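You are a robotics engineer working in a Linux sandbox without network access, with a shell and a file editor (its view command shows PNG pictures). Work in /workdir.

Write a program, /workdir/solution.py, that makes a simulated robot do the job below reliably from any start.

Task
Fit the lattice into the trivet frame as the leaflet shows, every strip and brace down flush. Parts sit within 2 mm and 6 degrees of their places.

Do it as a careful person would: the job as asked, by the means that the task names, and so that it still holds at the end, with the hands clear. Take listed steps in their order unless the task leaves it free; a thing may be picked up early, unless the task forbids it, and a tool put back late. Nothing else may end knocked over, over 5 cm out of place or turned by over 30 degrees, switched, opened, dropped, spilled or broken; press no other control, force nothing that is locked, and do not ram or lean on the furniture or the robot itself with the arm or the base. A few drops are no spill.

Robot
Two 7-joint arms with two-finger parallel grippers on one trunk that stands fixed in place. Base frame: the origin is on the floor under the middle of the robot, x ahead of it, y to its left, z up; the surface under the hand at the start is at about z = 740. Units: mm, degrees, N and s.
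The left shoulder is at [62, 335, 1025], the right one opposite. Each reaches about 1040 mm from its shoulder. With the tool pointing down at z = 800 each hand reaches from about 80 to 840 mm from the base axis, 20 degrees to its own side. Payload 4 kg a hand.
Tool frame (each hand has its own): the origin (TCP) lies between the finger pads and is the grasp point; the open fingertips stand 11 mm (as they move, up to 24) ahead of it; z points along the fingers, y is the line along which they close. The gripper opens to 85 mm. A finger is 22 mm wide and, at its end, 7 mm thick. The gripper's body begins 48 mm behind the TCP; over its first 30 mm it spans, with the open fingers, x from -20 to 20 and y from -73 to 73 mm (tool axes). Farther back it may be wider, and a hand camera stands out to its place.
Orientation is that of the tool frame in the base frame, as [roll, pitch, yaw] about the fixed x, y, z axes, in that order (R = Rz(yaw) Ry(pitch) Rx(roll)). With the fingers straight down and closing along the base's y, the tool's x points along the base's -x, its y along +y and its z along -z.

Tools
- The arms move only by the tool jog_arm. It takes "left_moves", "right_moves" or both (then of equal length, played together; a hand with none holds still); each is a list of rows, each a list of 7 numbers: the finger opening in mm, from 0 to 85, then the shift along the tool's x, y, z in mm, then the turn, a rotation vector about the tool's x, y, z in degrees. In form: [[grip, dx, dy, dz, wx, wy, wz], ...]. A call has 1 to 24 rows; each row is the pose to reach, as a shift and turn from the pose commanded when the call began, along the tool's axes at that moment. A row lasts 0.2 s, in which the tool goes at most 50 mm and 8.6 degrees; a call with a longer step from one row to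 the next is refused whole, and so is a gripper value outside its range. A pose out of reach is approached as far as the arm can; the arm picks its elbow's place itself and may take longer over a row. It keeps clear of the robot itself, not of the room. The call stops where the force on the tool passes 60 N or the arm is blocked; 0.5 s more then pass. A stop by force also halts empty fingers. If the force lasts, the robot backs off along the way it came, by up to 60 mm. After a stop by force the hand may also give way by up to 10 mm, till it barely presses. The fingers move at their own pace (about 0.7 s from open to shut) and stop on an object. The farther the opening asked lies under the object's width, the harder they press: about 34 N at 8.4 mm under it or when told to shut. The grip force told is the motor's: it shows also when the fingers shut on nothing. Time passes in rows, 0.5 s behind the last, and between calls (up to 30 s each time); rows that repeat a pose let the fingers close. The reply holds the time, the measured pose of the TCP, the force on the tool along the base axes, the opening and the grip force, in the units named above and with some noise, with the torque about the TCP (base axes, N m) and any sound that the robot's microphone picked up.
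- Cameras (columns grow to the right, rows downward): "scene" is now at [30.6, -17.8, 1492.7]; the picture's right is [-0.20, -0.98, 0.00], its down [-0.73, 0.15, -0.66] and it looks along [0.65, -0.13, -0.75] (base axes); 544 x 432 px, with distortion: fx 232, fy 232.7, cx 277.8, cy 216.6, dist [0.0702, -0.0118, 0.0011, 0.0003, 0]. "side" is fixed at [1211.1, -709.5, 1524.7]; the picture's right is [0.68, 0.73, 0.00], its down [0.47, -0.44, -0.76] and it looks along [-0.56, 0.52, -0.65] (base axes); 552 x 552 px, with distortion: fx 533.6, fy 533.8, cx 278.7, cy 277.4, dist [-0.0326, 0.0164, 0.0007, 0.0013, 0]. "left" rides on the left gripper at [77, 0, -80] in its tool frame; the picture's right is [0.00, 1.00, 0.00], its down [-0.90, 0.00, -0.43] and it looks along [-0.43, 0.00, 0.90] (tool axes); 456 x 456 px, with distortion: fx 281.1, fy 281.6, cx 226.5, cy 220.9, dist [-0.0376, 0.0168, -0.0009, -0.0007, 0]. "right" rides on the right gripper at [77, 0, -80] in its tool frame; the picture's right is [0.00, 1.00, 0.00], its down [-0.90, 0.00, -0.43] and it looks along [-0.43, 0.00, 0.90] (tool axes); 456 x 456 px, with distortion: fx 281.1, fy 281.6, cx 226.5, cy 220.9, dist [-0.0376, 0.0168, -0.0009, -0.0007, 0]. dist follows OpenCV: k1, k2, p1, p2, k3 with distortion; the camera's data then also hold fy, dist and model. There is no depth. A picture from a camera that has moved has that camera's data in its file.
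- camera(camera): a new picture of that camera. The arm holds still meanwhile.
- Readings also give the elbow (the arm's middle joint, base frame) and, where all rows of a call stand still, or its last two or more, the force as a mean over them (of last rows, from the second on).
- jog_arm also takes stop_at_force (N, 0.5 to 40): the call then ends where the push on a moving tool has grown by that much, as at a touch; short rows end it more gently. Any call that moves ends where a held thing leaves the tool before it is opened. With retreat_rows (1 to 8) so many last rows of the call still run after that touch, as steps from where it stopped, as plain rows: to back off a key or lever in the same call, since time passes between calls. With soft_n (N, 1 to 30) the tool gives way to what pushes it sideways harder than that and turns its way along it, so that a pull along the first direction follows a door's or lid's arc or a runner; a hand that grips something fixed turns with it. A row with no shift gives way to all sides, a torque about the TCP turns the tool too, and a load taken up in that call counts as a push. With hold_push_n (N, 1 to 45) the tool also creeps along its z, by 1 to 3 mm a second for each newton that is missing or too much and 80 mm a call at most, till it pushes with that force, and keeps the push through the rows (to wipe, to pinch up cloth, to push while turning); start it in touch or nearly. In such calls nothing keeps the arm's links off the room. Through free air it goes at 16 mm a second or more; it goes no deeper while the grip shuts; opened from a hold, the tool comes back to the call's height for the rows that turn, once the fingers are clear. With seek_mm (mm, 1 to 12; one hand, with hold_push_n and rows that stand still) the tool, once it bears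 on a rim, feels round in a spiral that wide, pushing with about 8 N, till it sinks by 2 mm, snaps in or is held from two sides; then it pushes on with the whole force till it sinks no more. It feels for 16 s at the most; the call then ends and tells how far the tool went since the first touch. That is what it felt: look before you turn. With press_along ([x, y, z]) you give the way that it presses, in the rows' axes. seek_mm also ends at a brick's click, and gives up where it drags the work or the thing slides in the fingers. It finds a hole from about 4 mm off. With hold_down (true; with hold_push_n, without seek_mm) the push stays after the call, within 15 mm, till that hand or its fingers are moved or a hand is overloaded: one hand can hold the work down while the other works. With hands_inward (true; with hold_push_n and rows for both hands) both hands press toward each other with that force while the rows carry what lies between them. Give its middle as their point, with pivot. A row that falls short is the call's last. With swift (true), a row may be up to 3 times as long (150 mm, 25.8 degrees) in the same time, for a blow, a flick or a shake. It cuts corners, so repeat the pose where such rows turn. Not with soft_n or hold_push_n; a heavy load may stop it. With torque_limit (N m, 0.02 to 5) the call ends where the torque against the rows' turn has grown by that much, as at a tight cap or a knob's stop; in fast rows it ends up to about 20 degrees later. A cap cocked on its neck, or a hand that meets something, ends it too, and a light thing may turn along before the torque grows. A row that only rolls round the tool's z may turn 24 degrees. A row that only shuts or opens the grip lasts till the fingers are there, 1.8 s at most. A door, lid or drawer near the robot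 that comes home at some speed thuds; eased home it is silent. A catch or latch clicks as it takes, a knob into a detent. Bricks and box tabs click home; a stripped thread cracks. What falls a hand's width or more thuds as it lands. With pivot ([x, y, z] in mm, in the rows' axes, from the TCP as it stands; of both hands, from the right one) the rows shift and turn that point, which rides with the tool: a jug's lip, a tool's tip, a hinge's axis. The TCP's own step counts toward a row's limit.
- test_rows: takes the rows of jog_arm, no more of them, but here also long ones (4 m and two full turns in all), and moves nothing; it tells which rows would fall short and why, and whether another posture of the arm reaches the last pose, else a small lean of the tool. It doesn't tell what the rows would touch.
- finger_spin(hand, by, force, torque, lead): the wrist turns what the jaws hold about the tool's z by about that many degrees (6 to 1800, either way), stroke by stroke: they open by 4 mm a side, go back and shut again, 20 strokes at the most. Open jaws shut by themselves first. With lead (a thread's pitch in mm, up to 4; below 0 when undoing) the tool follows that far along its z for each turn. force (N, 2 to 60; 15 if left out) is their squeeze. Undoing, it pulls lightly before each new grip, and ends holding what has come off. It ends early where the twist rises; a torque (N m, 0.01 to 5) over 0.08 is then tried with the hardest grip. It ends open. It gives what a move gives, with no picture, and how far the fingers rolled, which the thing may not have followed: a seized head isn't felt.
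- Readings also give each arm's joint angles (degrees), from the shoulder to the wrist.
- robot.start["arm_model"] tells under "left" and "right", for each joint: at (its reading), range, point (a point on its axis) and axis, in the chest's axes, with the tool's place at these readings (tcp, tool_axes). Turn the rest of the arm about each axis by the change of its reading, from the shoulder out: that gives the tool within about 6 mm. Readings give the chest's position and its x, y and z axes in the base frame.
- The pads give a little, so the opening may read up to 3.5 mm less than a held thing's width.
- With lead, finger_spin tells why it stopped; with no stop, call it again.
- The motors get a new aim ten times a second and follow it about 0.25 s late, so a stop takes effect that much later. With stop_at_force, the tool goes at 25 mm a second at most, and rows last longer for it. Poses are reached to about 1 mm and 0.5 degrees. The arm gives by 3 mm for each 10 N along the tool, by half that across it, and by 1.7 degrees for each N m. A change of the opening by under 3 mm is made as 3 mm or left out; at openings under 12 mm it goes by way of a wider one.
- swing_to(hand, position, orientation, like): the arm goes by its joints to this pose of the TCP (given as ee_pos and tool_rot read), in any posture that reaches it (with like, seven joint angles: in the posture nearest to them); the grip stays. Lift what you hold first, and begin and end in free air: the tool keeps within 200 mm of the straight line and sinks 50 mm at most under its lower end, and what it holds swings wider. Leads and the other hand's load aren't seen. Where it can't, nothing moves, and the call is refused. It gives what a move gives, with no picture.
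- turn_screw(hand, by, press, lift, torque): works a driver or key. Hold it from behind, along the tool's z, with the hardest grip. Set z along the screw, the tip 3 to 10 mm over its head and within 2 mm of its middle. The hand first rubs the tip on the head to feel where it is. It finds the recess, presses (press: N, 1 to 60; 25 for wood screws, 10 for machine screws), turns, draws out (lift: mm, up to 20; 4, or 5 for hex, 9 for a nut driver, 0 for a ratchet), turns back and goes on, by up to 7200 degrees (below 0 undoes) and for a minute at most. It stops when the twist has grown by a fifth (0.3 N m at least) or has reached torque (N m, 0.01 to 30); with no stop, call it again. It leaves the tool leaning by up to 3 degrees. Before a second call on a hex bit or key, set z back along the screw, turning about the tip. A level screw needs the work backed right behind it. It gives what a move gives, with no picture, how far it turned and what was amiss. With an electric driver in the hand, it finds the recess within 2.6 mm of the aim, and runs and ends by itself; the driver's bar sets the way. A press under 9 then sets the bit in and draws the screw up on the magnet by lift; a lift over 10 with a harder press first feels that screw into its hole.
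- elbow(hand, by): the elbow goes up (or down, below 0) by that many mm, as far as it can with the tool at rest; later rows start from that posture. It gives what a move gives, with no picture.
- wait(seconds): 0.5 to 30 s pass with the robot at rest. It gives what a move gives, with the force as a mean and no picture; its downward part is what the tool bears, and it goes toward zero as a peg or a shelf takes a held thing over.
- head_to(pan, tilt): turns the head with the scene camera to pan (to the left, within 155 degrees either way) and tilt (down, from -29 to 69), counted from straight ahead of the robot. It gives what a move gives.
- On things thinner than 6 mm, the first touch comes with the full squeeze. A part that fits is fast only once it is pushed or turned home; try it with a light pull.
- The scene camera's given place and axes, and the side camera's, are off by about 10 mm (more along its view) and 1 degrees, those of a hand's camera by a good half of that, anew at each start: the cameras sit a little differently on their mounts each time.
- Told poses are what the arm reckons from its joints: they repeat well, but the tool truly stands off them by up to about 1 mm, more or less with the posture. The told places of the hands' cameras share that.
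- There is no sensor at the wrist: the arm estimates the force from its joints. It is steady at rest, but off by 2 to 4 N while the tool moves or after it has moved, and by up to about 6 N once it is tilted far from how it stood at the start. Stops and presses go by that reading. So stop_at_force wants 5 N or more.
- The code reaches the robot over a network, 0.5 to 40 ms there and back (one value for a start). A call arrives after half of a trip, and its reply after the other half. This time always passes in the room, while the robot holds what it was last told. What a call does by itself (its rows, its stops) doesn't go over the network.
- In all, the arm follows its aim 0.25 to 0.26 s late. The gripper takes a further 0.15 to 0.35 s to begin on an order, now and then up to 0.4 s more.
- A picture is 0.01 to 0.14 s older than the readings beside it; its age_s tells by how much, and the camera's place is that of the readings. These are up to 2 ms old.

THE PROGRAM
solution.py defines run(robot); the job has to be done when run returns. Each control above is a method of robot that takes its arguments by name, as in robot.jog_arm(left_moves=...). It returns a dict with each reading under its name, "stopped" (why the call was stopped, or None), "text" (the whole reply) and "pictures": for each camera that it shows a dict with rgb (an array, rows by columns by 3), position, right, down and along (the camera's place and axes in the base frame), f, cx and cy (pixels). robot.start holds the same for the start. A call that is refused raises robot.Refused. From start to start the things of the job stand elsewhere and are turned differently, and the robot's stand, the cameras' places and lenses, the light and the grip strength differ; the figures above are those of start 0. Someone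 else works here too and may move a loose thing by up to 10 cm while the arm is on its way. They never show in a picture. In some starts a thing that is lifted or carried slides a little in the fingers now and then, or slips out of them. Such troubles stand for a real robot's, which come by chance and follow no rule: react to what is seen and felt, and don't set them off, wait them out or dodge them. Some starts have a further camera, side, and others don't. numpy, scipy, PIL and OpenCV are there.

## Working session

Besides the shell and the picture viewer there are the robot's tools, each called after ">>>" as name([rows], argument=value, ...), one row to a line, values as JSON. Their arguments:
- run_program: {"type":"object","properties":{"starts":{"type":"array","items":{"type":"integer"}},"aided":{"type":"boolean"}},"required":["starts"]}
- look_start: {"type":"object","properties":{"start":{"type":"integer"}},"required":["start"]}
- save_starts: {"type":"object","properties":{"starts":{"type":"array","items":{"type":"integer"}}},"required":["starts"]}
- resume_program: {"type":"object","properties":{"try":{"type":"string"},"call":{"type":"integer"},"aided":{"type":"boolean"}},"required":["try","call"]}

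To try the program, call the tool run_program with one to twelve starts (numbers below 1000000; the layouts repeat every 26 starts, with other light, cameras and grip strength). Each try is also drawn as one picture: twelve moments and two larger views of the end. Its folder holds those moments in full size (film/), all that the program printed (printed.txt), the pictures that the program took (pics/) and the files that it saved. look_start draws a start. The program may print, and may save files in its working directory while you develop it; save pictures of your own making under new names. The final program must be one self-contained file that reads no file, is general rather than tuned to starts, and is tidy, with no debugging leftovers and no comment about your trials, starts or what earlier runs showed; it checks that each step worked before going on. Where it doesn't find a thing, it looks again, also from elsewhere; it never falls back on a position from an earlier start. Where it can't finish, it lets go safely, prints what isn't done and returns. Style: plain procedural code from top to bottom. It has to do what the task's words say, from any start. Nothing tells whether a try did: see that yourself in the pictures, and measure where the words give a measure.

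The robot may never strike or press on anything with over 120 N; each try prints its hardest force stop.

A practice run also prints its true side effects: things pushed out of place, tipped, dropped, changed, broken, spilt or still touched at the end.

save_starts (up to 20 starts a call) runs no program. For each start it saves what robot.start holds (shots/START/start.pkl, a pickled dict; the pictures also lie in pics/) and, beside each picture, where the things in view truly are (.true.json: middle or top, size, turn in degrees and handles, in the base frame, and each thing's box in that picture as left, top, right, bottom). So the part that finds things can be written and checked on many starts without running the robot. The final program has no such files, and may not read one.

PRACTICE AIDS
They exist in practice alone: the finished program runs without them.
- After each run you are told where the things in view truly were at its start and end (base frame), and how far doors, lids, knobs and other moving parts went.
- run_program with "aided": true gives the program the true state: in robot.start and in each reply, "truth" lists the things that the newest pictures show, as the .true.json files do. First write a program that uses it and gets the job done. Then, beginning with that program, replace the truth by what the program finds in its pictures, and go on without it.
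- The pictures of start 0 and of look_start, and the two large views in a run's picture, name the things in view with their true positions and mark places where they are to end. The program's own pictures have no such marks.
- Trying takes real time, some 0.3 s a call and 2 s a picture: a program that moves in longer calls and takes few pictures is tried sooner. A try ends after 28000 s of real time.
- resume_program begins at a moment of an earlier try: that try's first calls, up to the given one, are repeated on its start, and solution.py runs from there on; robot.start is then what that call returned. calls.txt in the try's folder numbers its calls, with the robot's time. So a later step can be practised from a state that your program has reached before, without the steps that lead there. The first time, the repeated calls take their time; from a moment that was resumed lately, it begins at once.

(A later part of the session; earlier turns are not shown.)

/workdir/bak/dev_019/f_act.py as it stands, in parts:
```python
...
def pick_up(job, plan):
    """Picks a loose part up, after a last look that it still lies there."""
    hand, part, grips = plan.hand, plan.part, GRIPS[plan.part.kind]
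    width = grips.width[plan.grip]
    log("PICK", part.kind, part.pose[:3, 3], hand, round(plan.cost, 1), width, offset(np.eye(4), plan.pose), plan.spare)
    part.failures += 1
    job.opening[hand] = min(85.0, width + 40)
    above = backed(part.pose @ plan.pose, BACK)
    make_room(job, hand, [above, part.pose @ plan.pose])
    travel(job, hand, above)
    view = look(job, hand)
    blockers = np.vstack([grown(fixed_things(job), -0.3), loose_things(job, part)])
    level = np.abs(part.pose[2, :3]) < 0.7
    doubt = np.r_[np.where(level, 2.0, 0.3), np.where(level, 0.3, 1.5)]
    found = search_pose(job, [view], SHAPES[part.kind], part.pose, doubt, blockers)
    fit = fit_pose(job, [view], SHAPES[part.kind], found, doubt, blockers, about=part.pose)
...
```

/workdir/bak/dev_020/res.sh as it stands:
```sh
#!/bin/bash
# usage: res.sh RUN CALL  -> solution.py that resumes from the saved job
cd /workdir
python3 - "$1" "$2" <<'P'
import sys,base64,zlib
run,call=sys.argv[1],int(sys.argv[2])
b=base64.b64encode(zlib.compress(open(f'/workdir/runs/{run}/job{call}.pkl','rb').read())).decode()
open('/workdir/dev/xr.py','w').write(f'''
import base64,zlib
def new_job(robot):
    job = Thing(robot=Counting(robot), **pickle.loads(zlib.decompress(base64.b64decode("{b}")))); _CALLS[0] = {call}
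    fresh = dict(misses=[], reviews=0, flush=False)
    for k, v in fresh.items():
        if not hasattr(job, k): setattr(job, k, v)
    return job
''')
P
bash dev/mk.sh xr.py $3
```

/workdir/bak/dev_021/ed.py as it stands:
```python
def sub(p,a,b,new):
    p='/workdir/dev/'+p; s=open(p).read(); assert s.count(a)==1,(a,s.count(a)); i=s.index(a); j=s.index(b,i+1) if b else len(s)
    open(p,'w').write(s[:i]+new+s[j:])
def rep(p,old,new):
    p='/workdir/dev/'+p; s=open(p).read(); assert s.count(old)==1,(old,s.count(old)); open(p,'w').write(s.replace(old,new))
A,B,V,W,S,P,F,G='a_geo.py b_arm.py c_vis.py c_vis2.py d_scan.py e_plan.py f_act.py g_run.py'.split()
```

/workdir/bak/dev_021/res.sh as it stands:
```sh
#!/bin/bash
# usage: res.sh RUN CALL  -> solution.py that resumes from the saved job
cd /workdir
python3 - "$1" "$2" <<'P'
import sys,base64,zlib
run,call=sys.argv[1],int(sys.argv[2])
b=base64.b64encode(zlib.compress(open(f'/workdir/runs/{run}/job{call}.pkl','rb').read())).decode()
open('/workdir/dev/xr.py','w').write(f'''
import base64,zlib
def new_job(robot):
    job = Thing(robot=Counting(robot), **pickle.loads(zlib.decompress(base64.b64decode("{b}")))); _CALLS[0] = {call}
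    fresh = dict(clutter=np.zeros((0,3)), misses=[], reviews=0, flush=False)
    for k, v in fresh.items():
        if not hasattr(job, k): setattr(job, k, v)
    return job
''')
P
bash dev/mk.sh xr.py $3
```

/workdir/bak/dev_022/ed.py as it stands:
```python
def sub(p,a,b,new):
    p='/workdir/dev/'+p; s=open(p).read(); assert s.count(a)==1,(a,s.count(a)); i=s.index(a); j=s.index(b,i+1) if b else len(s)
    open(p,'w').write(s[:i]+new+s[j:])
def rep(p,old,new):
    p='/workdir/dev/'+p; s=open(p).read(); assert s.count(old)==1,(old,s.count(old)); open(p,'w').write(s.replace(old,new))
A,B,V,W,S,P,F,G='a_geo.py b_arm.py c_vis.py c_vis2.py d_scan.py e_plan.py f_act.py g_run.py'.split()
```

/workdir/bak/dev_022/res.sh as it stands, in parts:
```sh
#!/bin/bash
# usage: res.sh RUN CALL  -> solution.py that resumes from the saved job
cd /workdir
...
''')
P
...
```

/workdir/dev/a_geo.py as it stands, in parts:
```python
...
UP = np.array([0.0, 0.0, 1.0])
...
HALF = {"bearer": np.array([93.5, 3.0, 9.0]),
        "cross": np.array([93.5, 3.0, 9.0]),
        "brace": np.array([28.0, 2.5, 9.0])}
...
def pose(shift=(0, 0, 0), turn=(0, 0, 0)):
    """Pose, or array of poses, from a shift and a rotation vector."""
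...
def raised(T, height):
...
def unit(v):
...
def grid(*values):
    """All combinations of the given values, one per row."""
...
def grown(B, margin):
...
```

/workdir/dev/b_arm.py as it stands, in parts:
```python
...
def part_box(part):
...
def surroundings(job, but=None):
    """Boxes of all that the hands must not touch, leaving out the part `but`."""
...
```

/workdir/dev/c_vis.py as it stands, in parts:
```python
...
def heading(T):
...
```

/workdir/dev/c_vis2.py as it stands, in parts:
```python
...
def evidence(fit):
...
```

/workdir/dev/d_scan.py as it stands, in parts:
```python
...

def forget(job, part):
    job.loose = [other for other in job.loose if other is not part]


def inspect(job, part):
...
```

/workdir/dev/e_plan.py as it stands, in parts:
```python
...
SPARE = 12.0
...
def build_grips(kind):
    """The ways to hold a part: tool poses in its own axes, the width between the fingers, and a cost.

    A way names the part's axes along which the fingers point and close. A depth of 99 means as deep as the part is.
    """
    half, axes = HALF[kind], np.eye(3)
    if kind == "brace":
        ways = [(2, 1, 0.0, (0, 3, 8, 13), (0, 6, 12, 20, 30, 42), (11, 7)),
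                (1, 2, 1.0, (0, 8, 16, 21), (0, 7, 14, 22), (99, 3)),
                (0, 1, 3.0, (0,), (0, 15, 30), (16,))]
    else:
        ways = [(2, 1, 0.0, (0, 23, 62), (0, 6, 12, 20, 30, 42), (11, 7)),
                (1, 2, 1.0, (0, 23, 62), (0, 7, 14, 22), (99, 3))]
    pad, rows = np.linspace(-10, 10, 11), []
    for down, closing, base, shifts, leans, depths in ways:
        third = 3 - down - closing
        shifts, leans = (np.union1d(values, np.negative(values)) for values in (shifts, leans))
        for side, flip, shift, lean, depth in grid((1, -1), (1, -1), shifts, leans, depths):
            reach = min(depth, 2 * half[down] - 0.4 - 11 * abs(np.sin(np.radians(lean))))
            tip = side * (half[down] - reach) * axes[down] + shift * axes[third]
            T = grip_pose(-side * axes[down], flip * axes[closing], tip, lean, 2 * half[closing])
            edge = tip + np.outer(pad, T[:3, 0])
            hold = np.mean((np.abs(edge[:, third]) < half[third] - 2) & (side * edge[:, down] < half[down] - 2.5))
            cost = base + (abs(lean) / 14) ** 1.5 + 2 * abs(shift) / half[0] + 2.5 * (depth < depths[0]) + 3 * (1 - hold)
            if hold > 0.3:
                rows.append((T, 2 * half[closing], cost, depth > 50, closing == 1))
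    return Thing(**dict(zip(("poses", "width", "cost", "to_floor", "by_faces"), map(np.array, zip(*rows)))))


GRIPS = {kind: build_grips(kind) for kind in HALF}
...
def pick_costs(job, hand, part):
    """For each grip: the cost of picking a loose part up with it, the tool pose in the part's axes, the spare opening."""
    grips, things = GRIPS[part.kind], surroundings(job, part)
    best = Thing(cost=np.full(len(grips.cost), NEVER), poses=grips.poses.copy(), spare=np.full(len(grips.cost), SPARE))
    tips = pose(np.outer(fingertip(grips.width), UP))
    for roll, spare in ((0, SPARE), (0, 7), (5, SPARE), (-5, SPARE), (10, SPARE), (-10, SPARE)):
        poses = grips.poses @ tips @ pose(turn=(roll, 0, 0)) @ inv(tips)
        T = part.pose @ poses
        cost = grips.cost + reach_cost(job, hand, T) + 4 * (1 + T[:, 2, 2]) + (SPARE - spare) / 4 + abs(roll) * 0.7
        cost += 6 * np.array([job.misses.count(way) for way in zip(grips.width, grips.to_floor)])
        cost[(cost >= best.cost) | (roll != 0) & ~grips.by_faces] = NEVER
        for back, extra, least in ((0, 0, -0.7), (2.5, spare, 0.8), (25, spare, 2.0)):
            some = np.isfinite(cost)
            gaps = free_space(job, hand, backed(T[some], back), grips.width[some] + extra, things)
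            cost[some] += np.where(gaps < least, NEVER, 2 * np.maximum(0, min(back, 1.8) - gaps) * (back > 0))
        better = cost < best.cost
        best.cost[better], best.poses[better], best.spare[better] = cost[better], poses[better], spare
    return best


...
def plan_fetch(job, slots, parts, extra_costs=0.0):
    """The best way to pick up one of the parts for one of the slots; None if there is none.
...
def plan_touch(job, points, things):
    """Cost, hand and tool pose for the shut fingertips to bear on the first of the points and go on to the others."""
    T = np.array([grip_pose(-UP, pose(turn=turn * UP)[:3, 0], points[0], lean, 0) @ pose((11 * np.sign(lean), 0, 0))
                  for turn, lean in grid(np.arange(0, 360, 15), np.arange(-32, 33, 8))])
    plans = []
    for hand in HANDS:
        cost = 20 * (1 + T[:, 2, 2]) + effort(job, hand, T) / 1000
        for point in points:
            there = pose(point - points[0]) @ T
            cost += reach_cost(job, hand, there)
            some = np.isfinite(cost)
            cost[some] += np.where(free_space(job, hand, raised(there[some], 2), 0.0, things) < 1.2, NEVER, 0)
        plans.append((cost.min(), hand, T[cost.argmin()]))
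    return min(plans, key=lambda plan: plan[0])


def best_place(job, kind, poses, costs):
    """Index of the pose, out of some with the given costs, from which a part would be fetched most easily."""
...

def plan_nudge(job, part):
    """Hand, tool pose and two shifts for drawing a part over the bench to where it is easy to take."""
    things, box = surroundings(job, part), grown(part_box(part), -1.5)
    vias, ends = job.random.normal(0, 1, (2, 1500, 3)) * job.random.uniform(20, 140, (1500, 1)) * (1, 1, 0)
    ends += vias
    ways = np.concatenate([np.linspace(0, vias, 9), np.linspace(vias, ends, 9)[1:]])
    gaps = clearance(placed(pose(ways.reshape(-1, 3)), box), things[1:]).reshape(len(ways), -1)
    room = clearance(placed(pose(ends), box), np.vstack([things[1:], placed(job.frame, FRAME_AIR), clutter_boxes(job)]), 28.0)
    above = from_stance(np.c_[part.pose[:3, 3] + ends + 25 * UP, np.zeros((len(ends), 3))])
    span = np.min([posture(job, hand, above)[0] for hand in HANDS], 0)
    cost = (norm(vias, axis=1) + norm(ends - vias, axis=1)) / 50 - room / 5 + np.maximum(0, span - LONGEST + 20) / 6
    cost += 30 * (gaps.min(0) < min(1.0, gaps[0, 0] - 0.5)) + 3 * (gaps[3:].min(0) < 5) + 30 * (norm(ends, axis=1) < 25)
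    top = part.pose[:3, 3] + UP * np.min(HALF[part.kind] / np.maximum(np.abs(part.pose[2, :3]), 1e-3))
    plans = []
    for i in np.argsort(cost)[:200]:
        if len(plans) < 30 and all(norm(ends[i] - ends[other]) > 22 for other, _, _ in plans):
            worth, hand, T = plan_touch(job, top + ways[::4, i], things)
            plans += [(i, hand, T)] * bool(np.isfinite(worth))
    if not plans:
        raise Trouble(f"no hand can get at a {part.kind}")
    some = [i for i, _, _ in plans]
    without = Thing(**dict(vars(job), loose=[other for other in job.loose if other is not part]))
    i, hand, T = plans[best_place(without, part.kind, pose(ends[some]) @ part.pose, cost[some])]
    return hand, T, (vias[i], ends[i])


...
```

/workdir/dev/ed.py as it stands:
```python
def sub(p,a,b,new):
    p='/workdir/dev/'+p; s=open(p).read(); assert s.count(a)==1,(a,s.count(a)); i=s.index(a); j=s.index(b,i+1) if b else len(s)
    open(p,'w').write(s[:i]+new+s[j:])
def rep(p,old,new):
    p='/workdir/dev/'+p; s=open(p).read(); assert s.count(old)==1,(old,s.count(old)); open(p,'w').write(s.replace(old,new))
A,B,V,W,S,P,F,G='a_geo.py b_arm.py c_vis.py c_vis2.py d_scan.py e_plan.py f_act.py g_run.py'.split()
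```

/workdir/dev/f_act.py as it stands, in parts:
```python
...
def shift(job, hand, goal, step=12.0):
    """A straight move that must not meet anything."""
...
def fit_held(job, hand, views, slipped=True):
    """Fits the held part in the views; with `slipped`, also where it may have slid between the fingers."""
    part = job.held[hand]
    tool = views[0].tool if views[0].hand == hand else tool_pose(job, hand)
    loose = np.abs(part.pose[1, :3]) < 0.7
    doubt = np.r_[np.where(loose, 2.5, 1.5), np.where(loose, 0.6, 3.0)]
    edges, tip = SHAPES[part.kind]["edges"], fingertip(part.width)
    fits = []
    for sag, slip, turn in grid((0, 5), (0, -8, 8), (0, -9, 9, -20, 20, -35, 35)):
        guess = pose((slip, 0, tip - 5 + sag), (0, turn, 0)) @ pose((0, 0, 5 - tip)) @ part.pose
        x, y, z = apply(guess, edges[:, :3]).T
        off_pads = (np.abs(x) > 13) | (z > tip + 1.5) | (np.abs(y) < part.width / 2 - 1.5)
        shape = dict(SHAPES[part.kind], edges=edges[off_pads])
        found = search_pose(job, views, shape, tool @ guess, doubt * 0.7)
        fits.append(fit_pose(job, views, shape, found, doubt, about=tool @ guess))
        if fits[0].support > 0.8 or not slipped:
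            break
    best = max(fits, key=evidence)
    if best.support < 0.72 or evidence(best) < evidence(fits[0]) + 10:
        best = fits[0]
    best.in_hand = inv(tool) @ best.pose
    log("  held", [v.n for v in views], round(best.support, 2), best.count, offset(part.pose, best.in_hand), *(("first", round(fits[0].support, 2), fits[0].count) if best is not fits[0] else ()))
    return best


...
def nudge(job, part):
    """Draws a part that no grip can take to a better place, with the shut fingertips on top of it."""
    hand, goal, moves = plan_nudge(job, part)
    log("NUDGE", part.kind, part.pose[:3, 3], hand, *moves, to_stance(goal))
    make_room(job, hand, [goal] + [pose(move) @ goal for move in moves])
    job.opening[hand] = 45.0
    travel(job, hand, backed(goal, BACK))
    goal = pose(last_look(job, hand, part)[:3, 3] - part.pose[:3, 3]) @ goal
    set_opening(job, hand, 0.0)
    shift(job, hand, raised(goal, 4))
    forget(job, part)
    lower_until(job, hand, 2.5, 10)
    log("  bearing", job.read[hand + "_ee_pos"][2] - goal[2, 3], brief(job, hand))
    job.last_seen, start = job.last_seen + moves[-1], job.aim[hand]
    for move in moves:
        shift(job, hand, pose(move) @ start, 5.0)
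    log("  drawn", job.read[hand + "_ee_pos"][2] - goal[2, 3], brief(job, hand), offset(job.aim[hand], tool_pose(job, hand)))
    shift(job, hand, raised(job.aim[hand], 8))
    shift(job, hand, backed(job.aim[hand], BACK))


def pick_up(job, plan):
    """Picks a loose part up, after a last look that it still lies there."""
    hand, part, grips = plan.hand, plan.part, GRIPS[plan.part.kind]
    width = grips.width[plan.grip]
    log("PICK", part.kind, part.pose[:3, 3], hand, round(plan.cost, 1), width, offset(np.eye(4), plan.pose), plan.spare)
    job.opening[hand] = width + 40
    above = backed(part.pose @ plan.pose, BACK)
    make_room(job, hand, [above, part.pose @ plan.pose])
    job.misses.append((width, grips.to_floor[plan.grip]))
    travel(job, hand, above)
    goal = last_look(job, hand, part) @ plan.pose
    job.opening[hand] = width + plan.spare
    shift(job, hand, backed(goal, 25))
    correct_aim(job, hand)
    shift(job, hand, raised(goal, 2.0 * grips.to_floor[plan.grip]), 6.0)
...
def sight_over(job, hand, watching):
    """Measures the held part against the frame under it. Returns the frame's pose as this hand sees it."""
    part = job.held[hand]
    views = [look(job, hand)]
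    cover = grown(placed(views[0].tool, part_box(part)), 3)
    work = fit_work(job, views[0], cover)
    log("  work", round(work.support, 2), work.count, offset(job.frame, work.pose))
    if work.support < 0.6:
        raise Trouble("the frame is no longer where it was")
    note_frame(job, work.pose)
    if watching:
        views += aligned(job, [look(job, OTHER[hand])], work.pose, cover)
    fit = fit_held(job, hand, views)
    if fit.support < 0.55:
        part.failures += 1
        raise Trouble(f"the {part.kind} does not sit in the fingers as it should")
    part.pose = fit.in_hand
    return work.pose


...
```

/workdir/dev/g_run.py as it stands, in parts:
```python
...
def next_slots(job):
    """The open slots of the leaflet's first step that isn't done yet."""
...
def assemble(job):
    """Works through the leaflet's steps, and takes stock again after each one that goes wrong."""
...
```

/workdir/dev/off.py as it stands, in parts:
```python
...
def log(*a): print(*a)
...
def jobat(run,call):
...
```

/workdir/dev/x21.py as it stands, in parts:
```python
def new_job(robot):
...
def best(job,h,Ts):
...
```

```bash
cd /workdir && export OMP_NUM_THREADS=1 && python3 - <<'E'
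exec(open('dev/ed.py').read())
rep(F,'''    for sag, slip, turn in grid((0, 5), (0, -8, 8), (0, -9, 9, -20, 20, -35, 35)):''','''    for sag, slip, turn in grid((0, 4), (0, -4, 4), (0, -6, 6)):''')
rep(F,'''    if best.support < 0.72 or evidence(best) < evidence(fits[0]) + 10:''','''    if best.support < 0.8 or best.count < 0.8 * fits[0].count or evidence(best) < evidence(fits[0]) + 10:''')
rep(F,'''    if fit.support < 0.55:
        part.failures += 1''','''    if fit.support < 0.55 - 0.08 * part.failures:
        part.failures += 1''')
rep(F,'''    hand, goal, moves = plan_nudge(job, part)
''','''    forget(job, part)
    job.last_seen = part.pose[:3, 3]
    hand, goal, moves = plan_nudge(job, part)
''')
rep(F,'''    shift(job, hand, raised(goal, 4))
    forget(job, part)
''','''    shift(job, hand, raised(goal, 4))
''')
rep(F,'''        shift(job, hand, pose(move) @ start, 5.0)
''','''        shift(job, hand, pose(move) @ start, 15.0)
''')
rep(P,'''    things, box = surroundings(job, part), grown(part_box(part), -1.5)''','''    things, box = surroundings(job), grown(part_box(part), -1.5)''')
rep(P,'''    without = Thing(**dict(vars(job), loose=[other for other in job.loose if other is not part]))
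    i, hand, T = plans[best_place(without, ''','''    i, hand, T = plans[best_place(job, ''')
rep(P,'np.arange(-32, 33, 8))])','np.arange(-48, 49, 8))])')
E
grep -B1 "^NUDGE" runs/022_start24/log.txt | cut -c1-80; cat dev/x21.py | head -30
cat > dev/x6.py <<'E'

_nudge = nudge
class Enough(BaseException): pass
_cnt=[0]
def nudge(job, part):
    _cnt[0]+=1
    if _cnt[0]>2: raise Enough()
    _nudge(job, part)
def pick_up(job, plan): raise Enough()
def run(robot):
    job = new_job(robot)
    try: assemble(job)
    except Enough: pass
E
```

```text
-- call 931 t 1254.3 cpu 103 MB 315
NUDGE brace [779.93 185.25 742.07] left [ 76.32 199.3   -0.  ] [-156.98  270.48 
--
-- call 1033 t 1413.1 cpu 127 MB 315
NUDGE brace [802.4  239.17 742.07] left [ 12.06 113.63   0.  ] [-75.96 292.33   
--
-- call 1071 t 1476.4 cpu 139 MB 315
NUDGE brace [809.06 312.37 747.99] left [-11.76  74.9    0.  ] [-59.56 120.19   
--
-- call 1101 t 1520.5 cpu 147 MB 315
NUDGE brace [798.57 367.99 742.07] left [-41.05  34.53   0.  ] [-39.92  33.14   


def new_job(robot):
    job = Thing(robot=robot, read={}, frame=None, leaflet=None, boards=[], loose=[], slots=[], bench=BENCH,
                mount={h: np.eye(4) for h in HANDS}, mount_doubt=10.0,
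                held={h: None for h in HANDS}, opening={h: 85.0 for h in HANDS}, random=np.random.default_rng(0),
                shoulder={h: np.array([60.0, 330.0 * SIDE[h], 1025.0]) for h in HANDS})
    take_readings(job, robot.start)
    job.eye = {'left':np.array([[0.0011279462879841085, -0.9027268515135877, -0.4302126907629946, 75.86619209258208], [0.9999992959908963, 0.0008597162157692322, 0.0008178665780851102, 1.099999999999966], [-0.0003684492945142789, -0.43021331039891486, 0.9027271856993806, -76.73252828736611], [0.0, 0.0, 0.0, 1.0]]),'right':np.array([[0.0005068513962980096, -0.9021681029859379, -0.43138434957287963, 77.60000000000002], [0.9999989561625422, -0.00012642491264918562, 0.0014393368499742453, -0.7000000000000455], [-0.0013530615242119796, -0.43138462880762896, 0.9021670971904352, -80.19999999999982], [0.0, 0.0, 0.0, 1.0]])}
    job.aim = {h: tool_pose(job, h) for h in HANDS}
    return job
def park(job,h):
    travel(job,h,from_stance(np.array([560,SIDE[h]*420,1000,0,0,SIDE[h]*60.])))
def restore(robot):
    job=new_job(robot)
    job.mount={'left':np.array([[0.9998993284241374, -0.013134186686684281, -0.005368999631050876, -1.731334976172203], [0.01314908289918831, 0.9999097691585236, 0.0027486651775721683, -3.9503423352541573], [0.005332413700114858, -0.002818985886351623, 0.9999818091758986, -17.545230571864458], [0.0, 0.0, 0.0, 1.0]]),'right':np.array([[0.9998900611131007, -0.01479418650228291, 0.0009988658446195497, -2.225554976529751], [0.014794904101285318, 0.9998902938564177, -0.000714887656016934, 3.000040394140877], [-0.0009881800815884857, 0.000729587186444969, 0.9999992456010474, 7.795036965905526], [0.0, 0.0, 0.0, 1.0]])}
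    job.frame=np.array([[0.9697984497408549, 0.24390770155990252, 0.0, 659.1779091727777], [-0.24390770155990252, 0.9697984497408549, -0.0, -63.922993787753825], [-0.0, 0.0, 1.0, 739.7227189460457], [0.0, 0.0, 0.0, 1.0]])@pose(turn=(0,0,90)); job.leaflet=np.array([[0.9999151585918944, -0.013025959394478762, 0.0, 481.615487040992], [0.013025959394478762, 0.9999151585918944, 0.0, -70.96233848367638], [0.0, 0.0, 1.0, 739.9167902521101], [0.0, 0.0, 0.0, 1.0]]); job.bench=739.7227189460457; job.mount_doubt=0.0
    return job
def grip(u,depth,lean=0,flip=1,width=6):
    G=pose((u,0,9-depth),(0,lean,0))@pose(turn=(0,0,0 if flip>0 else 180))@pose(turn=(180,0,0))
    return G@pose((0,0,-fingertip(width)))
def best(job,h,Ts):
    Ts=np.array(Ts); r=room_in_joints(job,h,Ts); return int(np.argmax(r))
def lattice(job): return np.vstack([placed(job.frame@s.pose,SHAPES[s.kind]['solid']) for s in job.slots if s.filled]+[boxes()])
def measure(job,h,slot,tag='',quiet=False):
    v=look(job,h); part=job.held[h]; sh=SHAPES[part.kind]
    P=search_pose(job,[v],sh,v.tool@part.pose,(.7,.3,1,.2,2,.2))
    f=fit_pose(job,[v],sh,P,(3,2,3,.5,4,1),about=v.tool@part.pose)
    B=np.vstack([grown(placed(f.pose,sh['solid']),1),grown(lattice(job),.3)])
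    F=search_pose(job,[v],SHAPES['frame'],job.frame,(1,1,.3,.05,.05,.5),B)
```

```bash
cd /workdir && bash dev/res.sh 022_start24 931 x6.py && echo ok
```

```text
ok
```

>>> resume_program(try="022_start24", call=931)

```text
start 24: the program ran to its end; ended at 1533 s after 199 calls; force stops 0; side effects: none; picture: runs/023_start24/film.png
truly, at the start (base frame, mm): trivet frame middle [720.0, -19.0, 754.0], turned -74.0 degrees; bearer strip middle [755.0, -295.0, 760.0], turned 90.0 degrees; cross strip middle [623.0, -295.0, 760.0], turned 90.0 degrees; bearer strip middle [711.0, -295.0, 760.0], turned 90.0 degrees; cross strip middle [579.0, -295.0, 760.0], turned 90.0 degrees; bearer strip middle [660.0, -271.0, 760.0], turned -74.0 degrees; cross strip middle [535.0, -295.0, 760.0], turned 90.0 degrees; cherry brace middle [735.0, 192.0, 760.0], turned 90.0 degrees; cherry brace middle [780.0, 186.0, 742.0], turned 80.0 degrees; cherry brace middle [663.0, 308.0, 760.0], turned 88.0 degrees; cherry brace middle [691.0, 161.0, 760.0], turned 12.0 degrees; cherry brace middle [612.0, 361.0, 748.0], turned 130.0 degrees; cherry brace middle [707.0, 333.0, 760.0], turned -76.0 degrees; cherry brace middle [617.0, 247.0, 760.0], turned -100.0 degrees; cherry brace middle [556.0, 235.0, 760.0], turned 50.0 degrees; trivet leaflet middle [392.0, -6.0, 873.0], turned 89.0 degrees
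truly, at the end (base frame, mm): trivet frame middle [645.0, -6.0, 754.0], turned -74.0 degrees; bearer strip middle [689.0, 6.0, 759.0], turned -74.0 degrees; cross strip middle [632.0, 38.0, 759.0], turned -164.0 degrees; bearer strip middle [600.0, -19.0, 759.0], turned 106.0 degrees; cross strip middle [657.0, -51.0, 759.0], turned -164.0 degrees; bearer strip middle [645.0, -6.0, 759.0], turned -74.0 degrees; cross strip middle [645.0, -6.0, 759.0], turned -164.0 degrees; cherry brace middle [603.0, 54.0, 759.0], turned 62.0 degrees; cherry brace middle [792.0, 215.0, 742.0], turned 95.0 degrees; cherry brace middle [641.0, -79.0, 759.0], turned 151.0 degrees; cherry brace middle [717.0, -10.0, 759.0], turned 61.0 degrees; cherry brace middle [572.0, -3.0, 759.0], turned -120.0 degrees; cherry brace middle [648.0, 66.0, 759.0], turned -29.0 degrees; cherry brace middle [584.0, -47.0, 759.0], turned -29.0 degrees; cherry brace middle [686.0, -66.0, 759.0], turned 61.0 degrees; brace board middle [660.0, 240.0, 748.0], turned 90.0 degrees
```

```bash
cd /workdir && grep -E "NUDGE|bearing|drawn|inspect|TROUBLE|last look" runs/023_start24/log.txt | cut -c1-200
```

```text
NUDGE brace [779.93 185.25 742.07] left [ 76.32 199.3   -0.  ] [-156.98  270.48   -0.  ] [ 780.1   185.42  771.09   16.97  -16.97 -135.  ]
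  last look 0 0.97 123 [ 0.66 -0.01  0.09 -0.04  0.18 -0.1 ]
  bearing 0.021976284313836913 F=[-0.2, 0.0, 4.5] w=0.0 ff=21.1
  drawn -3.078023715686186 F=[2.2, -1.6, -0.2] w=0.0 ff=25.5 [-0.25 -0.08  0.2  -0.    0.   -0.  ]
inspect brace [790.88 199.54 742.07] 93.5 [-0.  1.  0.] 0.96 33
NUDGE brace [790.88 199.54 742.07] left [  4.51 147.25  -0.  ] [-56.44 250.33   0.  ] [798.16 197.59 769.99  -2.07  -7.73 -15.  ]
  last look 34 0.79 165 [-0.16 -0.04 -0.47  0.   -0.38 -0.01]
  bearing -0.04995684670598166 F=[-0.6, 0.2, 2.5] w=0.0 ff=20.8
  drawn -2.949956846705959 F=[0.3, -0.3, -0.8] w=0.0 ff=22.4 [ 0.13 -0.1  -0.03 -0.09  0.   -0.1 ]
inspect brace [393.71 569.93 747.06] -0.9 [0.03 0.7  0.72] 0.53 39
inspect brace [793.43 217.85 753.07] 95.2 [-0.  1.  0.] 0.38 44
inspect brace [792.04 215.05 742.07] 95.1 [ 0.  1. -0.] 0.93 69
```

```bash
cd /workdir && export OMP_NUM_THREADS=1 && python3 - <<'E'
exec(open('dev/ed.py').read())
rep(F,'''        shift(job, hand, pose(move) @ start, 15.0)
''','''        shift(job, hand, pose(move) @ start, 5.0)
''')
rep(F,'job.last_seen, start = job.last_seen + moves[-1], job.aim[hand]','job.last_seen, start = job.last_seen + 0.3 * moves[0], job.aim[hand]')
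rep(P,'''                (0, 1, 3.0, (0,), (0, 15, 30), (16,))]''','''                (0, 1, 3.0, (0,), (0, 15, 30), (16,)),
                (2, 0, 8.0, (0,), (0, 12, 24, 36), (14,)),
                (1, 0, 8.0, (0, 4, 7), (0, 7, 14), (99,))]''')
rep(P,'''            hold = np.mean((np.abs(edge[:, third]) < half[third] - 2) & (side * edge[:, down] < half[down] - 2.5))
''','''            on_part = (np.abs(edge[:, third]) < half[third] - 2) & (side * edge[:, down] < half[down] - 2.5)
            hold = 1.0 if third == 1 else on_part.mean()
''')
rep(P,'''    for roll, spare in ((0, SPARE), (0, 7), (5, SPARE), (-5, SPARE), (10, SPARE), (-10, SPARE)):''',
'''    for roll, spare in [(0, SPARE), (0, 7)] + [(way * roll, SPARE) for roll in (5, 10, 17, 24) for way in (1, -1)]:''')
rep(F,'''    job.opening[hand] = width + 40
''','''    job.opening[hand] = min(85.0, width + 40)
''')
E
cat > dev/t29.py <<'E'
exec(open('/workdir/dev/off.py').read())
for f in sorted(glob.glob('runs/0[12][0-9]_*/log.txt')):
    if f<'runs/019': continue
    run=f.split('/')[1]; L=open(f).read().split('\n')
    for i,l in enumerate(L):
        if l.startswith('NUDGE') and L[i-1].startswith('-- call'):
            job=jobat(run,int(L[i-1].split()[2])); job.misses=[]
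            xy=np.array(l.split('[')[1].split(']')[0].split(),float)
            part=min(job.loose,key=lambda p:norm(p.pose[:3,3]-xy)); t=time.time()
            p=plan_fetch(job,next_slots(job),[part])
            print(run,part.kind,part.pose[:3,3].round(),round(heading(part.pose)),'->',p and (round(p.cost,1),p.hand,GRIPS[part.kind].width[p.grip],round(np.degrees(np.arccos(-(part.pose@p.pose)[2,2])))),round(time.time()-t,1))
E
python3 dev/t29.py
```

```text
020_start4 brace [759. -52. 742.] 79 -> None 0.2
020_start4 brace [ 845. -143.  743.] 86 -> (np.float64(25.3), 'right', np.float64(56.0), 18) 0.2
021_start14 brace [ 461. -204.  742.] 67 -> (np.float64(21.1), 'right', np.float64(56.0), 0) 3.7
021_start14 brace [ 468. -194.  742.] 74 -> (np.float64(29.8), 'right', np.float64(18.0), 14) 3.7
021_start14 brace [ 705. -182.  742.] 88 -> (np.float64(30.8), 'right', np.float64(18.0), 7) 2.2
021_start14 brace [ 691. -195.  742.] 88 -> (np.float64(30.8), 'right', np.float64(18.0), 7) 2.1
021_start14 brace [ 678. -194.  742.] 94 -> (np.float64(30.8), 'right', np.float64(18.0), 7) 2.2
021_start14 brace [ 677. -204.  742.] 94 -> (np.float64(30.8), 'right', np.float64(18.0), 7) 2.2
021_start14 brace [ 694. -201.  742.] 94 -> (np.float64(30.8), 'right', np.float64(18.0), 7) 2.2
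021_start14 brace [ 699. -201.  742.] 93 -> (np.float64(30.8), 'right', np.float64(18.0), 7) 2.2
021_start17 cross [ 497. -296.  743.] 87 -> None 0.2
021_start17 cross [ 497. -321.  743.] 88 -> None 0.2
021_start17 cross [ 498. -370.  743.] 89 -> None 0.1
021_start17 brace [768. 144. 748.] 90 -> None 0.6
021_start17 brace [539. 223. 743.] 85 -> (np.float64(23.0), 'right', np.float64(56.0), 7) 0.7
021_start17 brace [775. 146. 743.] 91 -> (np.float64(47.5), 'left', np.float64(56.0), 7) 0.2
021_start17 brace [796. 209. 743.] 91 -> (np.float64(46.5), 'left', np.float64(56.0), 7) 0.3
021_start17 brace [795. 234. 743.] 91 -> (np.float64(46.5), 'left', np.float64(56.0), 7) 0.3
021_start18 brace [778. 376. 742.] 108 -> (np.float64(46.5), 'left', np.float64(56.0), 7) 0.3
021_start18 brace [843. 398. 742.] 119 -> (np.float64(49.0), 'left', np.float64(56.0), 14) 0.2
021_start18 brace [797. 424. 742.] 113 -> (np.float64(46.5), 'left', np.float64(56.0), 7) 0.2
021_start25 bearer [ 817. -328.  757.] 120 -> None 0.1
021_start25 brace [602. 212. 743.] 90 -> (np.float64(23.8), 'right', np.float64(56.0), 14) 2.5
021_start25 brace [602. 212. 743.] 90 -> (np.float64(23.8), 'right', np.float64(56.0), 14) 2.5
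021_start25 brace [598. 211. 743.] 90 -> (np.float64(23.6), 'right', np.float64(56.0), 14) 2.6
021_start25 brace [607. 224. 743.] 90 -> (np.float64(30.3), 'right', np.float64(18.0), 14) 2.3
021_start6 brace [781. 257. 742.] 96 -> (np.float64(30.3), 'left', np.float64(56.0), 7) 0.6
021_start6 brace [791. 257. 742.] 94 -> (np.float64(30.0), 'left', np.float64(56.0), 7) 0.6
021_start6 brace [680. 405. 742.] 166 -> (np.float64(31.8), 'left', np.float64(56.0), 0) 0.6
021_start6 brace [803. 268. 742.] 94 -> (np.float64(34.4), 'left', np.float64(56.0), 7) 0.3
021_start6 brace [801. 292. 742.] 94 -> (np.float64(34.4), 'left', np.float64(56.0), 7) 0.3
021_start6 brace [800. 314. 742.] 94 -> (np.float64(34.4), 'left', np.float64(56.0), 7) 0.3
021_start6 brace [799. 292. 742.] 94 -> (np.float64(34.4), 'left', np.float64(56.0), 7) 0.4
021_start6 brace [799. 267. 742.] 94 -> (np.float64(34.4), 'left', np.float64(56.0), 7) 0.4
021_start6 brace [799. 291. 742.] 94 -> (np.float64(34.4), 'left', np.float64(56.0), 7) 0.4
021_start6 brace [798. 313. 742.] 94 -> (np.float64(34.4), 'left', np.float64(56.0), 7) 0.4
021_start6 brace [796. 290. 742.] 94 -> (np.float64(34.4), 'left', np.float64(56.0), 7) 0.3
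021_start6 brace [808. 302. 742.] 94 -> (np.float64(34.5), 'left', np.float64(56.0), 7) 0.4
021_start6 brace [805. 325. 742.] 95 -> (np.float64(34.4), 'left', np.float64(56.0), 7) 0.3
021_start6 brace [804. 348. 742.] 95 -> (np.float64(34.4), 'left', np.float64(56.0), 7) 0.3
021_start7 cross [ 496. -234.  742.] 86 -> None 0.2
021_start7 brace [542. 327. 742.] 89 -> (np.float64(30.2), 'left', np.float64(56.0), 0) 0.5
021_start9 brace [780. 374. 749.] 160 -> None 0.6
021_start9 brace [782. 392. 749.] 157 -> None 0.6
021_start9 brace [786. 402. 748.] 154 -> None 0.6
022_start10 brace [538. 172. 742.] 87 -> None 0.4
022_start14 brace [ 708. -182.  742.] 88 -> (np.float64(21.8), 'right', np.float64(56.0), 7) 0.7
022_start15 brace [541. 304. 743.] 72 -> (np.float64(26.4), 'left', np.float64(56.0), 0) 0.8
022_start15 brace [705. 454. 743.] 4 -> (np.float64(30.7), 'left', np.float64(56.0), 0) 0.5
022_start24 brace [780. 185. 742.] 80 -> (np.float64(28.5), 'left', np.float64(56.0), 7) 0.4
022_start24 brace [802. 239. 742.] 82 -> (np.float64(27.5), 'left', np.float64(56.0), 7) 0.4
022_start24 brace [809. 312. 748.] 83 -> (np.float64(29.2), 'left', np.float64(56.0), 10) 0.4
022_start24 brace [799. 368. 742.] 82 -> (np.float64(27.4), 'left', np.float64(56.0), 7) 0.4
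022_start25 brace [828. 150. 749.] 86 -> None 0.8
022_start25 brace [590. 211. 743.] 79 -> (np.float64(22.7), 'left', np.float64(56.0), 0) 0.7
023_start24 brace [780. 185. 742.] 80 -> (np.float64(28.5), 'left', np.float64(56.0), 7) 0.4
023_start24 brace [791. 200. 742.] 93 -> (np.float64(27.4), 'left', np.float64(56.0), 7) 0.4
```

```bash
cd /workdir && export OMP_NUM_THREADS=1 && python3 - <<'E'
exec(open('dev/ed.py').read())
rep(P,'(2, 0, 8.0, (0,), (0, 12, 24, 36), (14,))','(2, 0, 8.0, (0, 6), (0, 12, 24, 36), (14, 9))')
rep(P,'(2, 1, 0.0, (0, 3, 8, 13), (0, 6, 12, 20, 30, 42), (11, 7))','(2, 1, 0.0, (0, 3, 8, 13), (0, 6, 12, 20, 30, 42), (11, 7, 5))')
rep(P,'2.5 * (depth < depths[0])','2.5 * depths.index(depth)')
E
python3 dev/t29.py | grep -E "None|828|768|021_start9"; cat > dev/x6.py <<'E'
E
bash dev/res.sh 022_start24 931 && echo ok
```

```text
020_start4 brace [759. -52. 742.] 79 -> None 0.3
021_start17 cross [ 497. -296.  743.] 87 -> None 0.2
021_start17 cross [ 497. -321.  743.] 88 -> None 0.2
021_start17 cross [ 498. -370.  743.] 89 -> None 0.1
021_start17 brace [768. 144. 748.] 90 -> (np.float64(23.9), 'left', np.float64(5.0), 6) 1.0
021_start25 bearer [ 817. -328.  757.] 120 -> None 0.1
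021_start7 cross [ 496. -234.  742.] 86 -> None 0.2
021_start9 brace [780. 374. 749.] 160 -> None 0.9
021_start9 brace [782. 392. 749.] 157 -> None 0.9
021_start9 brace [786. 402. 748.] 154 -> None 0.9
022_start10 brace [538. 172. 742.] 87 -> None 0.5
022_start25 brace [828. 150. 749.] 86 -> (np.float64(24.7), 'left', np.float64(56.0), 24) 1.2
ok
```

>>> resume_program(try="022_start24", call=931)

```text
start 24: the program ran to its end; ended at 1641 s after 271 calls; force stops 0; side effects: none; picture: runs/024_start24/film.png
truly, at the start (base frame, mm): trivet frame middle [720.0, -19.0, 754.0], turned -74.0 degrees; bearer strip middle [755.0, -295.0, 760.0], turned 90.0 degrees; cross strip middle [623.0, -295.0, 760.0], turned 90.0 degrees; bearer strip middle [711.0, -295.0, 760.0], turned 90.0 degrees; cross strip middle [579.0, -295.0, 760.0], turned 90.0 degrees; bearer strip middle [660.0, -271.0, 760.0], turned -74.0 degrees; cross strip middle [535.0, -295.0, 760.0], turned 90.0 degrees; cherry brace middle [735.0, 192.0, 760.0], turned 90.0 degrees; cherry brace middle [780.0, 186.0, 742.0], turned 80.0 degrees; cherry brace middle [663.0, 308.0, 760.0], turned 88.0 degrees; cherry brace middle [691.0, 161.0, 760.0], turned 12.0 degrees; cherry brace middle [612.0, 361.0, 748.0], turned 130.0 degrees; cherry brace middle [707.0, 333.0, 760.0], turned -76.0 degrees; cherry brace middle [617.0, 247.0, 760.0], turned -100.0 degrees; cherry brace middle [556.0, 235.0, 760.0], turned 50.0 degrees; trivet leaflet middle [392.0, -6.0, 873.0], turned 89.0 degrees
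truly, at the end (base frame, mm): trivet frame middle [714.0, -18.0, 754.0], turned -74.0 degrees; bearer strip middle [758.0, -5.0, 759.0], turned -74.0 degrees; cross strip middle [702.0, 27.0, 759.0], turned -164.0 degrees; bearer strip middle [670.0, -30.0, 759.0], turned 106.0 degrees; cross strip middle [726.0, -62.0, 759.0], turned -164.0 degrees; bearer strip middle [714.0, -18.0, 759.0], turned -74.0 degrees; cross strip middle [714.0, -18.0, 759.0], turned -165.0 degrees; cherry brace middle [673.0, 43.0, 759.0], turned 61.0 degrees; cherry brace middle [774.0, 23.0, 759.0], turned -30.0 degrees; cherry brace middle [710.0, -90.0, 759.0], turned 150.0 degrees; cherry brace middle [787.0, -21.0, 759.0], turned 61.0 degrees; cherry brace middle [641.0, -14.0, 759.0], turned -120.0 degrees; cherry brace middle [718.0, 55.0, 759.0], turned -29.0 degrees; cherry brace middle [654.0, -58.0, 759.0], turned -29.0 degrees; cherry brace middle [755.0, -78.0, 759.0], turned 61.0 degrees; blue cloth middle [377.0, 408.0, 759.0], its own corners [[423.0, 361.0, 741.0], [466.0, 432.0, 759.0], [284.0, 451.0, 741.0], [287.0, 307.0, 741.0]], 27% lying open
Trouble: the fingers missed a brace.
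Trouble: the fingers missed a brace.
Trouble: the fingers missed a brace.
Trouble: the fingers missed a brace.
Done: all strips and braces sit flush in the frame.
```

```bash
cd /workdir && grep -vE "^-- |elbow|rose|  frame|  work|cand" runs/024_start24/log.txt | cut -c1-170 | head -70
```

```text
PICK brace [779.93 185.25 742.07] left 28.5 56.0 [  0.    18.95   4.58  64.1  -64.1   72.45] 12.0
  last look 0 0.83 165 [-0.16 -0.04 -0.29  0.01 -0.45  0.  ]
  floor -3.0 -2.778259789560366 F=[0.8, 0.0, 0.6] w=68.4 ff=0.1
  closed 54.4 56.0 F=[0.7, -1.0, 3.8] w=54.4 ff=1.8
TROUBLE the fingers missed a brace 
inspect brace [780.51 184.03 742.07] 79.6 [0. 1. 0.] 0.94 6
PICK brace [780.51 184.03 742.07] left 34.4 56.0 [  0.    18.95   4.58  64.1  -64.1   72.45] 12.0
  last look 7 0.8 165 [-0.09 -0.04 -0.39  0.01 -0.37  0.01]
  floor -3.0 -2.684700228196789 F=[2.0, 0.4, 0.8] w=68.0 ff=0.2
STOP stopped in row 2 (left hand): the held thing left the tool; the commanded pose is now the measured one
  closed 53.6 56.0 F=[0.1, -0.4, 3.4] w=53.6 ff=0.2
TROUBLE the fingers missed a brace 
inspect brace [782.79 178.96 742.07] 77.8 [0. 1. 0.] 0.92 13
PICK brace [782.79 178.96 742.07] left 40.4 56.0 [  0.    18.95   4.58  64.1  -64.1   72.45] 12.0
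  last look 14 0.78 165 [-0.06 -0.05  0.02  0.01 -0.21  0.01]
  floor -3.0 -2.974236768368314 F=[0.7, 0.0, 1.5] w=68.4 ff=0.4
STOP stopped in row 2 (left hand): the held thing left the tool; the commanded pose is now the measured one
  closed 53.2 56.0 F=[0.8, -0.6, -0.5] w=53.2 ff=0.6
TROUBLE the fingers missed a brace 
inspect brace [784.14 177.27 742.07] 75.3 [-0.  1.  0.] 0.95 20
NUDGE brace [784.14 177.27 742.07] left [ 34.97 167.22  -0.  ] [-145.41  293.7    -0.  ] [786.91 174.5  770.8  -11.31 -11.31 -45.  ]
  last look 21 0.93 134 [ 0.03 -0.03 -0.44  0.   -0.07  0.  ]
  bearing 0.03131169343350848 F=[-0.9, 0.5, 3.8] w=0.0 ff=20.6
  drawn -3.1686883065664233 F=[1.6, 0.1, -1.1] w=0.0 ff=19.2 [ 0.06 -0.05  0.19 -0.03 -0.1   0.1 ]
inspect brace [799.16 247.04 742.07] 76.0 [ 0.  1. -0.] 0.95 26
PICK brace [799.16 247.04 742.07] left 39.4 56.0 [  0.    18.95  -2.42  64.1  -64.1   72.45] 12.0
  last look 27 0.99 165 [-0.02 -0.06 -0.27 -0.    0.03  0.02]
  floor -2.0 -1.2654599523659726 F=[0.2, 0.1, -0.2] w=68.0 ff=0.1
STOP stopped in row 2 (left hand): the held thing left the tool; the commanded pose is now the measured one
  closed 53.6 56.0 F=[0.5, 0.5, 1.7] w=53.6 ff=0.0
TROUBLE the fingers missed a brace 
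inspect brace [799.23 241.74 742.07] 75.6 [ 0.  1. -0.] 0.94 33
NUDGE brace [799.23 241.74 742.07] left [-11.82 141.03   0.  ] [-96.46 159.72   0.  ] [806.51 239.79 770.    -2.07  -7.73 -15.  ]
  last look 34 0.97 165 [-0.02 -0.06 -0.1  -0.   -0.09  0.01]
  bearing 0.069172522688973 F=[-0.2, 0.7, 3.3] w=0.0 ff=21.4
  drawn -3.1308274773110725 F=[0.6, 1.2, -1.0] w=0.0 ff=24.9 [ 0.66  0.04  0.22 -0.1   0.   -0.  ]
inspect brace [782.56 343.44 742.07] 68.3 [-0.  1. -0.] 0.91 39
PICK brace [782.56 343.44 742.07] left 37.6 18.0 [18.04 23.36  0.   89.88  5.5   5.5 ] 12.0
  last look 40 0.82 113 [-0.49  0.02  0.44 -0.   -0.18 -0.  ]
  floor -2.0 -0.9535097700264714 F=[-1.1, -1.2, 3.4] w=30.0 ff=0.0
  closed 18.0 18.0 F=[-1.1, -1.2, 4.4] w=18.0 ff=18.1
HAND OVER left [634.64 174.4  925.56] [ 0.25 -0.92 -0.29] [-18.06   0.    27.79 179.01   0.    18.82] 21.3
  held [41] 0.88 81 [-0.61 -0.23  0.27  0.05  0.17 -0.19]
  held [42] 0.85 41 [ 0.05  0.03  0.01 -0.    0.    0.3 ]
  closed 5.2 5.0 F=[0.9, -1.6, -0.7] w=5.2 ff=27.8
INSERT brace right [ 23. -69.]
  held [43, 44] 0.97 61 [-0.65  0.05  0.55  0.03 -0.11  0.16]
  held [45, 46] 0.9 52 [ 0.6   0.08 -0.98  0.1   0.61  0.04] first 0.69 47
  trace 21:0.0 20:-0.1 19:-0.1 18:-0.2 17:0.0 16:0.0 15:-0.3 14:-0.4 13:-0.3 11:-0.1 9:-0.1 8:-0.1
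  seated [47, 48] 8.0 7.9 0.92 [0.33 0.19]
FLUSH 8 0.87[-0.6  0.1] 0.88[-0.3  0. ] 0.81[ 0.1 -0.3] 0.94[-0.   0.2] 0.88[0.1 0.3] 0.87[-0.   0.2] 0.92[0.2 0.1] 0.90[-0.1  0.4] 0.88[0.4 0.2] 0.83[0.4 0.4] 0.92[0.2 0
DRAG [643.98  -6.88 739.57] [719.89 -19.95 739.57] right 1.6692894337241424 [69.   96.   40.38]
  closed 14.0 14 F=[1.3, -1.5, 1.0] w=14.0 ff=30.7
  dragged F=[-8.9, 0.9, 1.1] w=14.0 ff=30.9 [ 3.46 -4.95 -0.04  0.6   0.1   0.09]
```

```bash
cd /workdir && export OMP_NUM_THREADS=1 && python3 - <<'E'
exec(open('dev/ed.py').read())
rep(P,'''(14, 9)),
                (1, 0, 8.0, (0, 4, 7), (0, 7, 14), (99,))]''','''(14, 9))]''')
rep(P,'''    top = part.pose[:3, 3] + UP * np.min(HALF[part.kind] / np.maximum(np.abs(part.pose[2, :3]), 1e-3))
''','''    top = part.pose[:3, 3] + UP * extent(part, UP)
''')
rep(P,'''            worth, hand, T = plan_touch(job, top + ways[::4, i], things)
''','''            rear = top - unit(vias[i]) * np.clip(extent(part, unit(vias[i])) - 7, 0, 40)
            worth, hand, T = plan_touch(job, rear + ways[::4, i], things)
''')
rep(P,'''def plan_nudge(job, part):''','''def extent(part, direction):
    """How far a part reaches from its middle in a direction."""
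    return np.min(HALF[part.kind] / np.maximum(np.abs(direction @ part.pose[:3, :3]), 1e-3))


def plan_nudge(job, part):''')
E
bash dev/res.sh 022_start25 985 && echo ok
```

```text
ok
```

>>> resume_program(try="022_start25", call=985)

```text
start 25: the program ran to its end; ended at 1703 s after 179 calls; force stops 0; side effects: none; picture: runs/025_start25/film.png
truly, at the start (base frame, mm): trivet frame middle [709.0, -91.0, 754.0], turned 96.0 degrees; bearer strip middle [805.0, -345.0, 760.0], turned 90.0 degrees; cross strip middle [673.0, -345.0, 760.0], turned 90.0 degrees; bearer strip middle [761.0, -345.0, 760.0], turned 90.0 degrees; cross strip middle [629.0, -345.0, 760.0], turned 90.0 degrees; bearer strip middle [717.0, -345.0, 760.0], turned 90.0 degrees; cross strip middle [546.0, -399.0, 758.0], turned -128.0 degrees; cherry brace middle [785.0, 142.0, 760.0], turned 90.0 degrees; cherry brace middle [828.0, 150.0, 749.0], turned 86.0 degrees; cherry brace middle [761.0, 233.0, 760.0], turned -104.0 degrees; cherry brace middle [590.0, 211.0, 742.0], turned -101.0 degrees; cherry brace middle [741.0, 176.0, 760.0], turned 173.0 degrees; cherry brace middle [741.0, 318.0, 749.0], turned 132.0 degrees; cherry brace middle [809.0, 255.0, 760.0], turned 98.0 degrees; cherry brace middle [711.0, 69.0, 742.0], turned -160.0 degrees; trivet leaflet middle [444.0, -66.0, 873.0], turned 91.0 degrees
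truly, at the end (base frame, mm): trivet frame middle [704.0, -86.0, 754.0], turned 95.0 degrees; bearer strip middle [750.0, -82.0, 759.0], turned -85.0 degrees; cross strip middle [704.0, -86.0, 759.0], turned -175.0 degrees; bearer strip middle [704.0, -86.0, 759.0], turned 95.0 degrees; cross strip middle [708.0, -132.0, 759.0], turned -175.0 degrees; bearer strip middle [658.0, -90.0, 759.0], turned 95.0 degrees; cross strip middle [700.0, -40.0, 759.0], turned -175.0 degrees; cherry brace middle [733.0, -153.0, 759.0], turned 50.0 degrees; cherry brace middle [721.0, -15.0, 759.0], turned -40.0 degrees; cherry brace middle [638.0, -115.0, 759.0], turned -40.0 degrees; cherry brace middle [770.0, -58.0, 759.0], turned -40.0 degrees; cherry brace middle [633.0, -70.0, 759.0], turned -130.0 degrees; cherry brace middle [775.0, -103.0, 759.0], turned 49.0 degrees; cherry brace middle [687.0, -157.0, 759.0], turned 140.0 degrees; cherry brace middle [675.0, -20.0, 759.0], turned -129.0 degrees; blue cloth middle [427.0, 358.0, 759.0], its own corners [[473.0, 311.0, 741.0], [516.0, 382.0, 759.0], [334.0, 401.0, 741.0], [337.0, 257.0, 741.0]], 27% lying open
Done: all strips and braces sit flush in the frame.
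```

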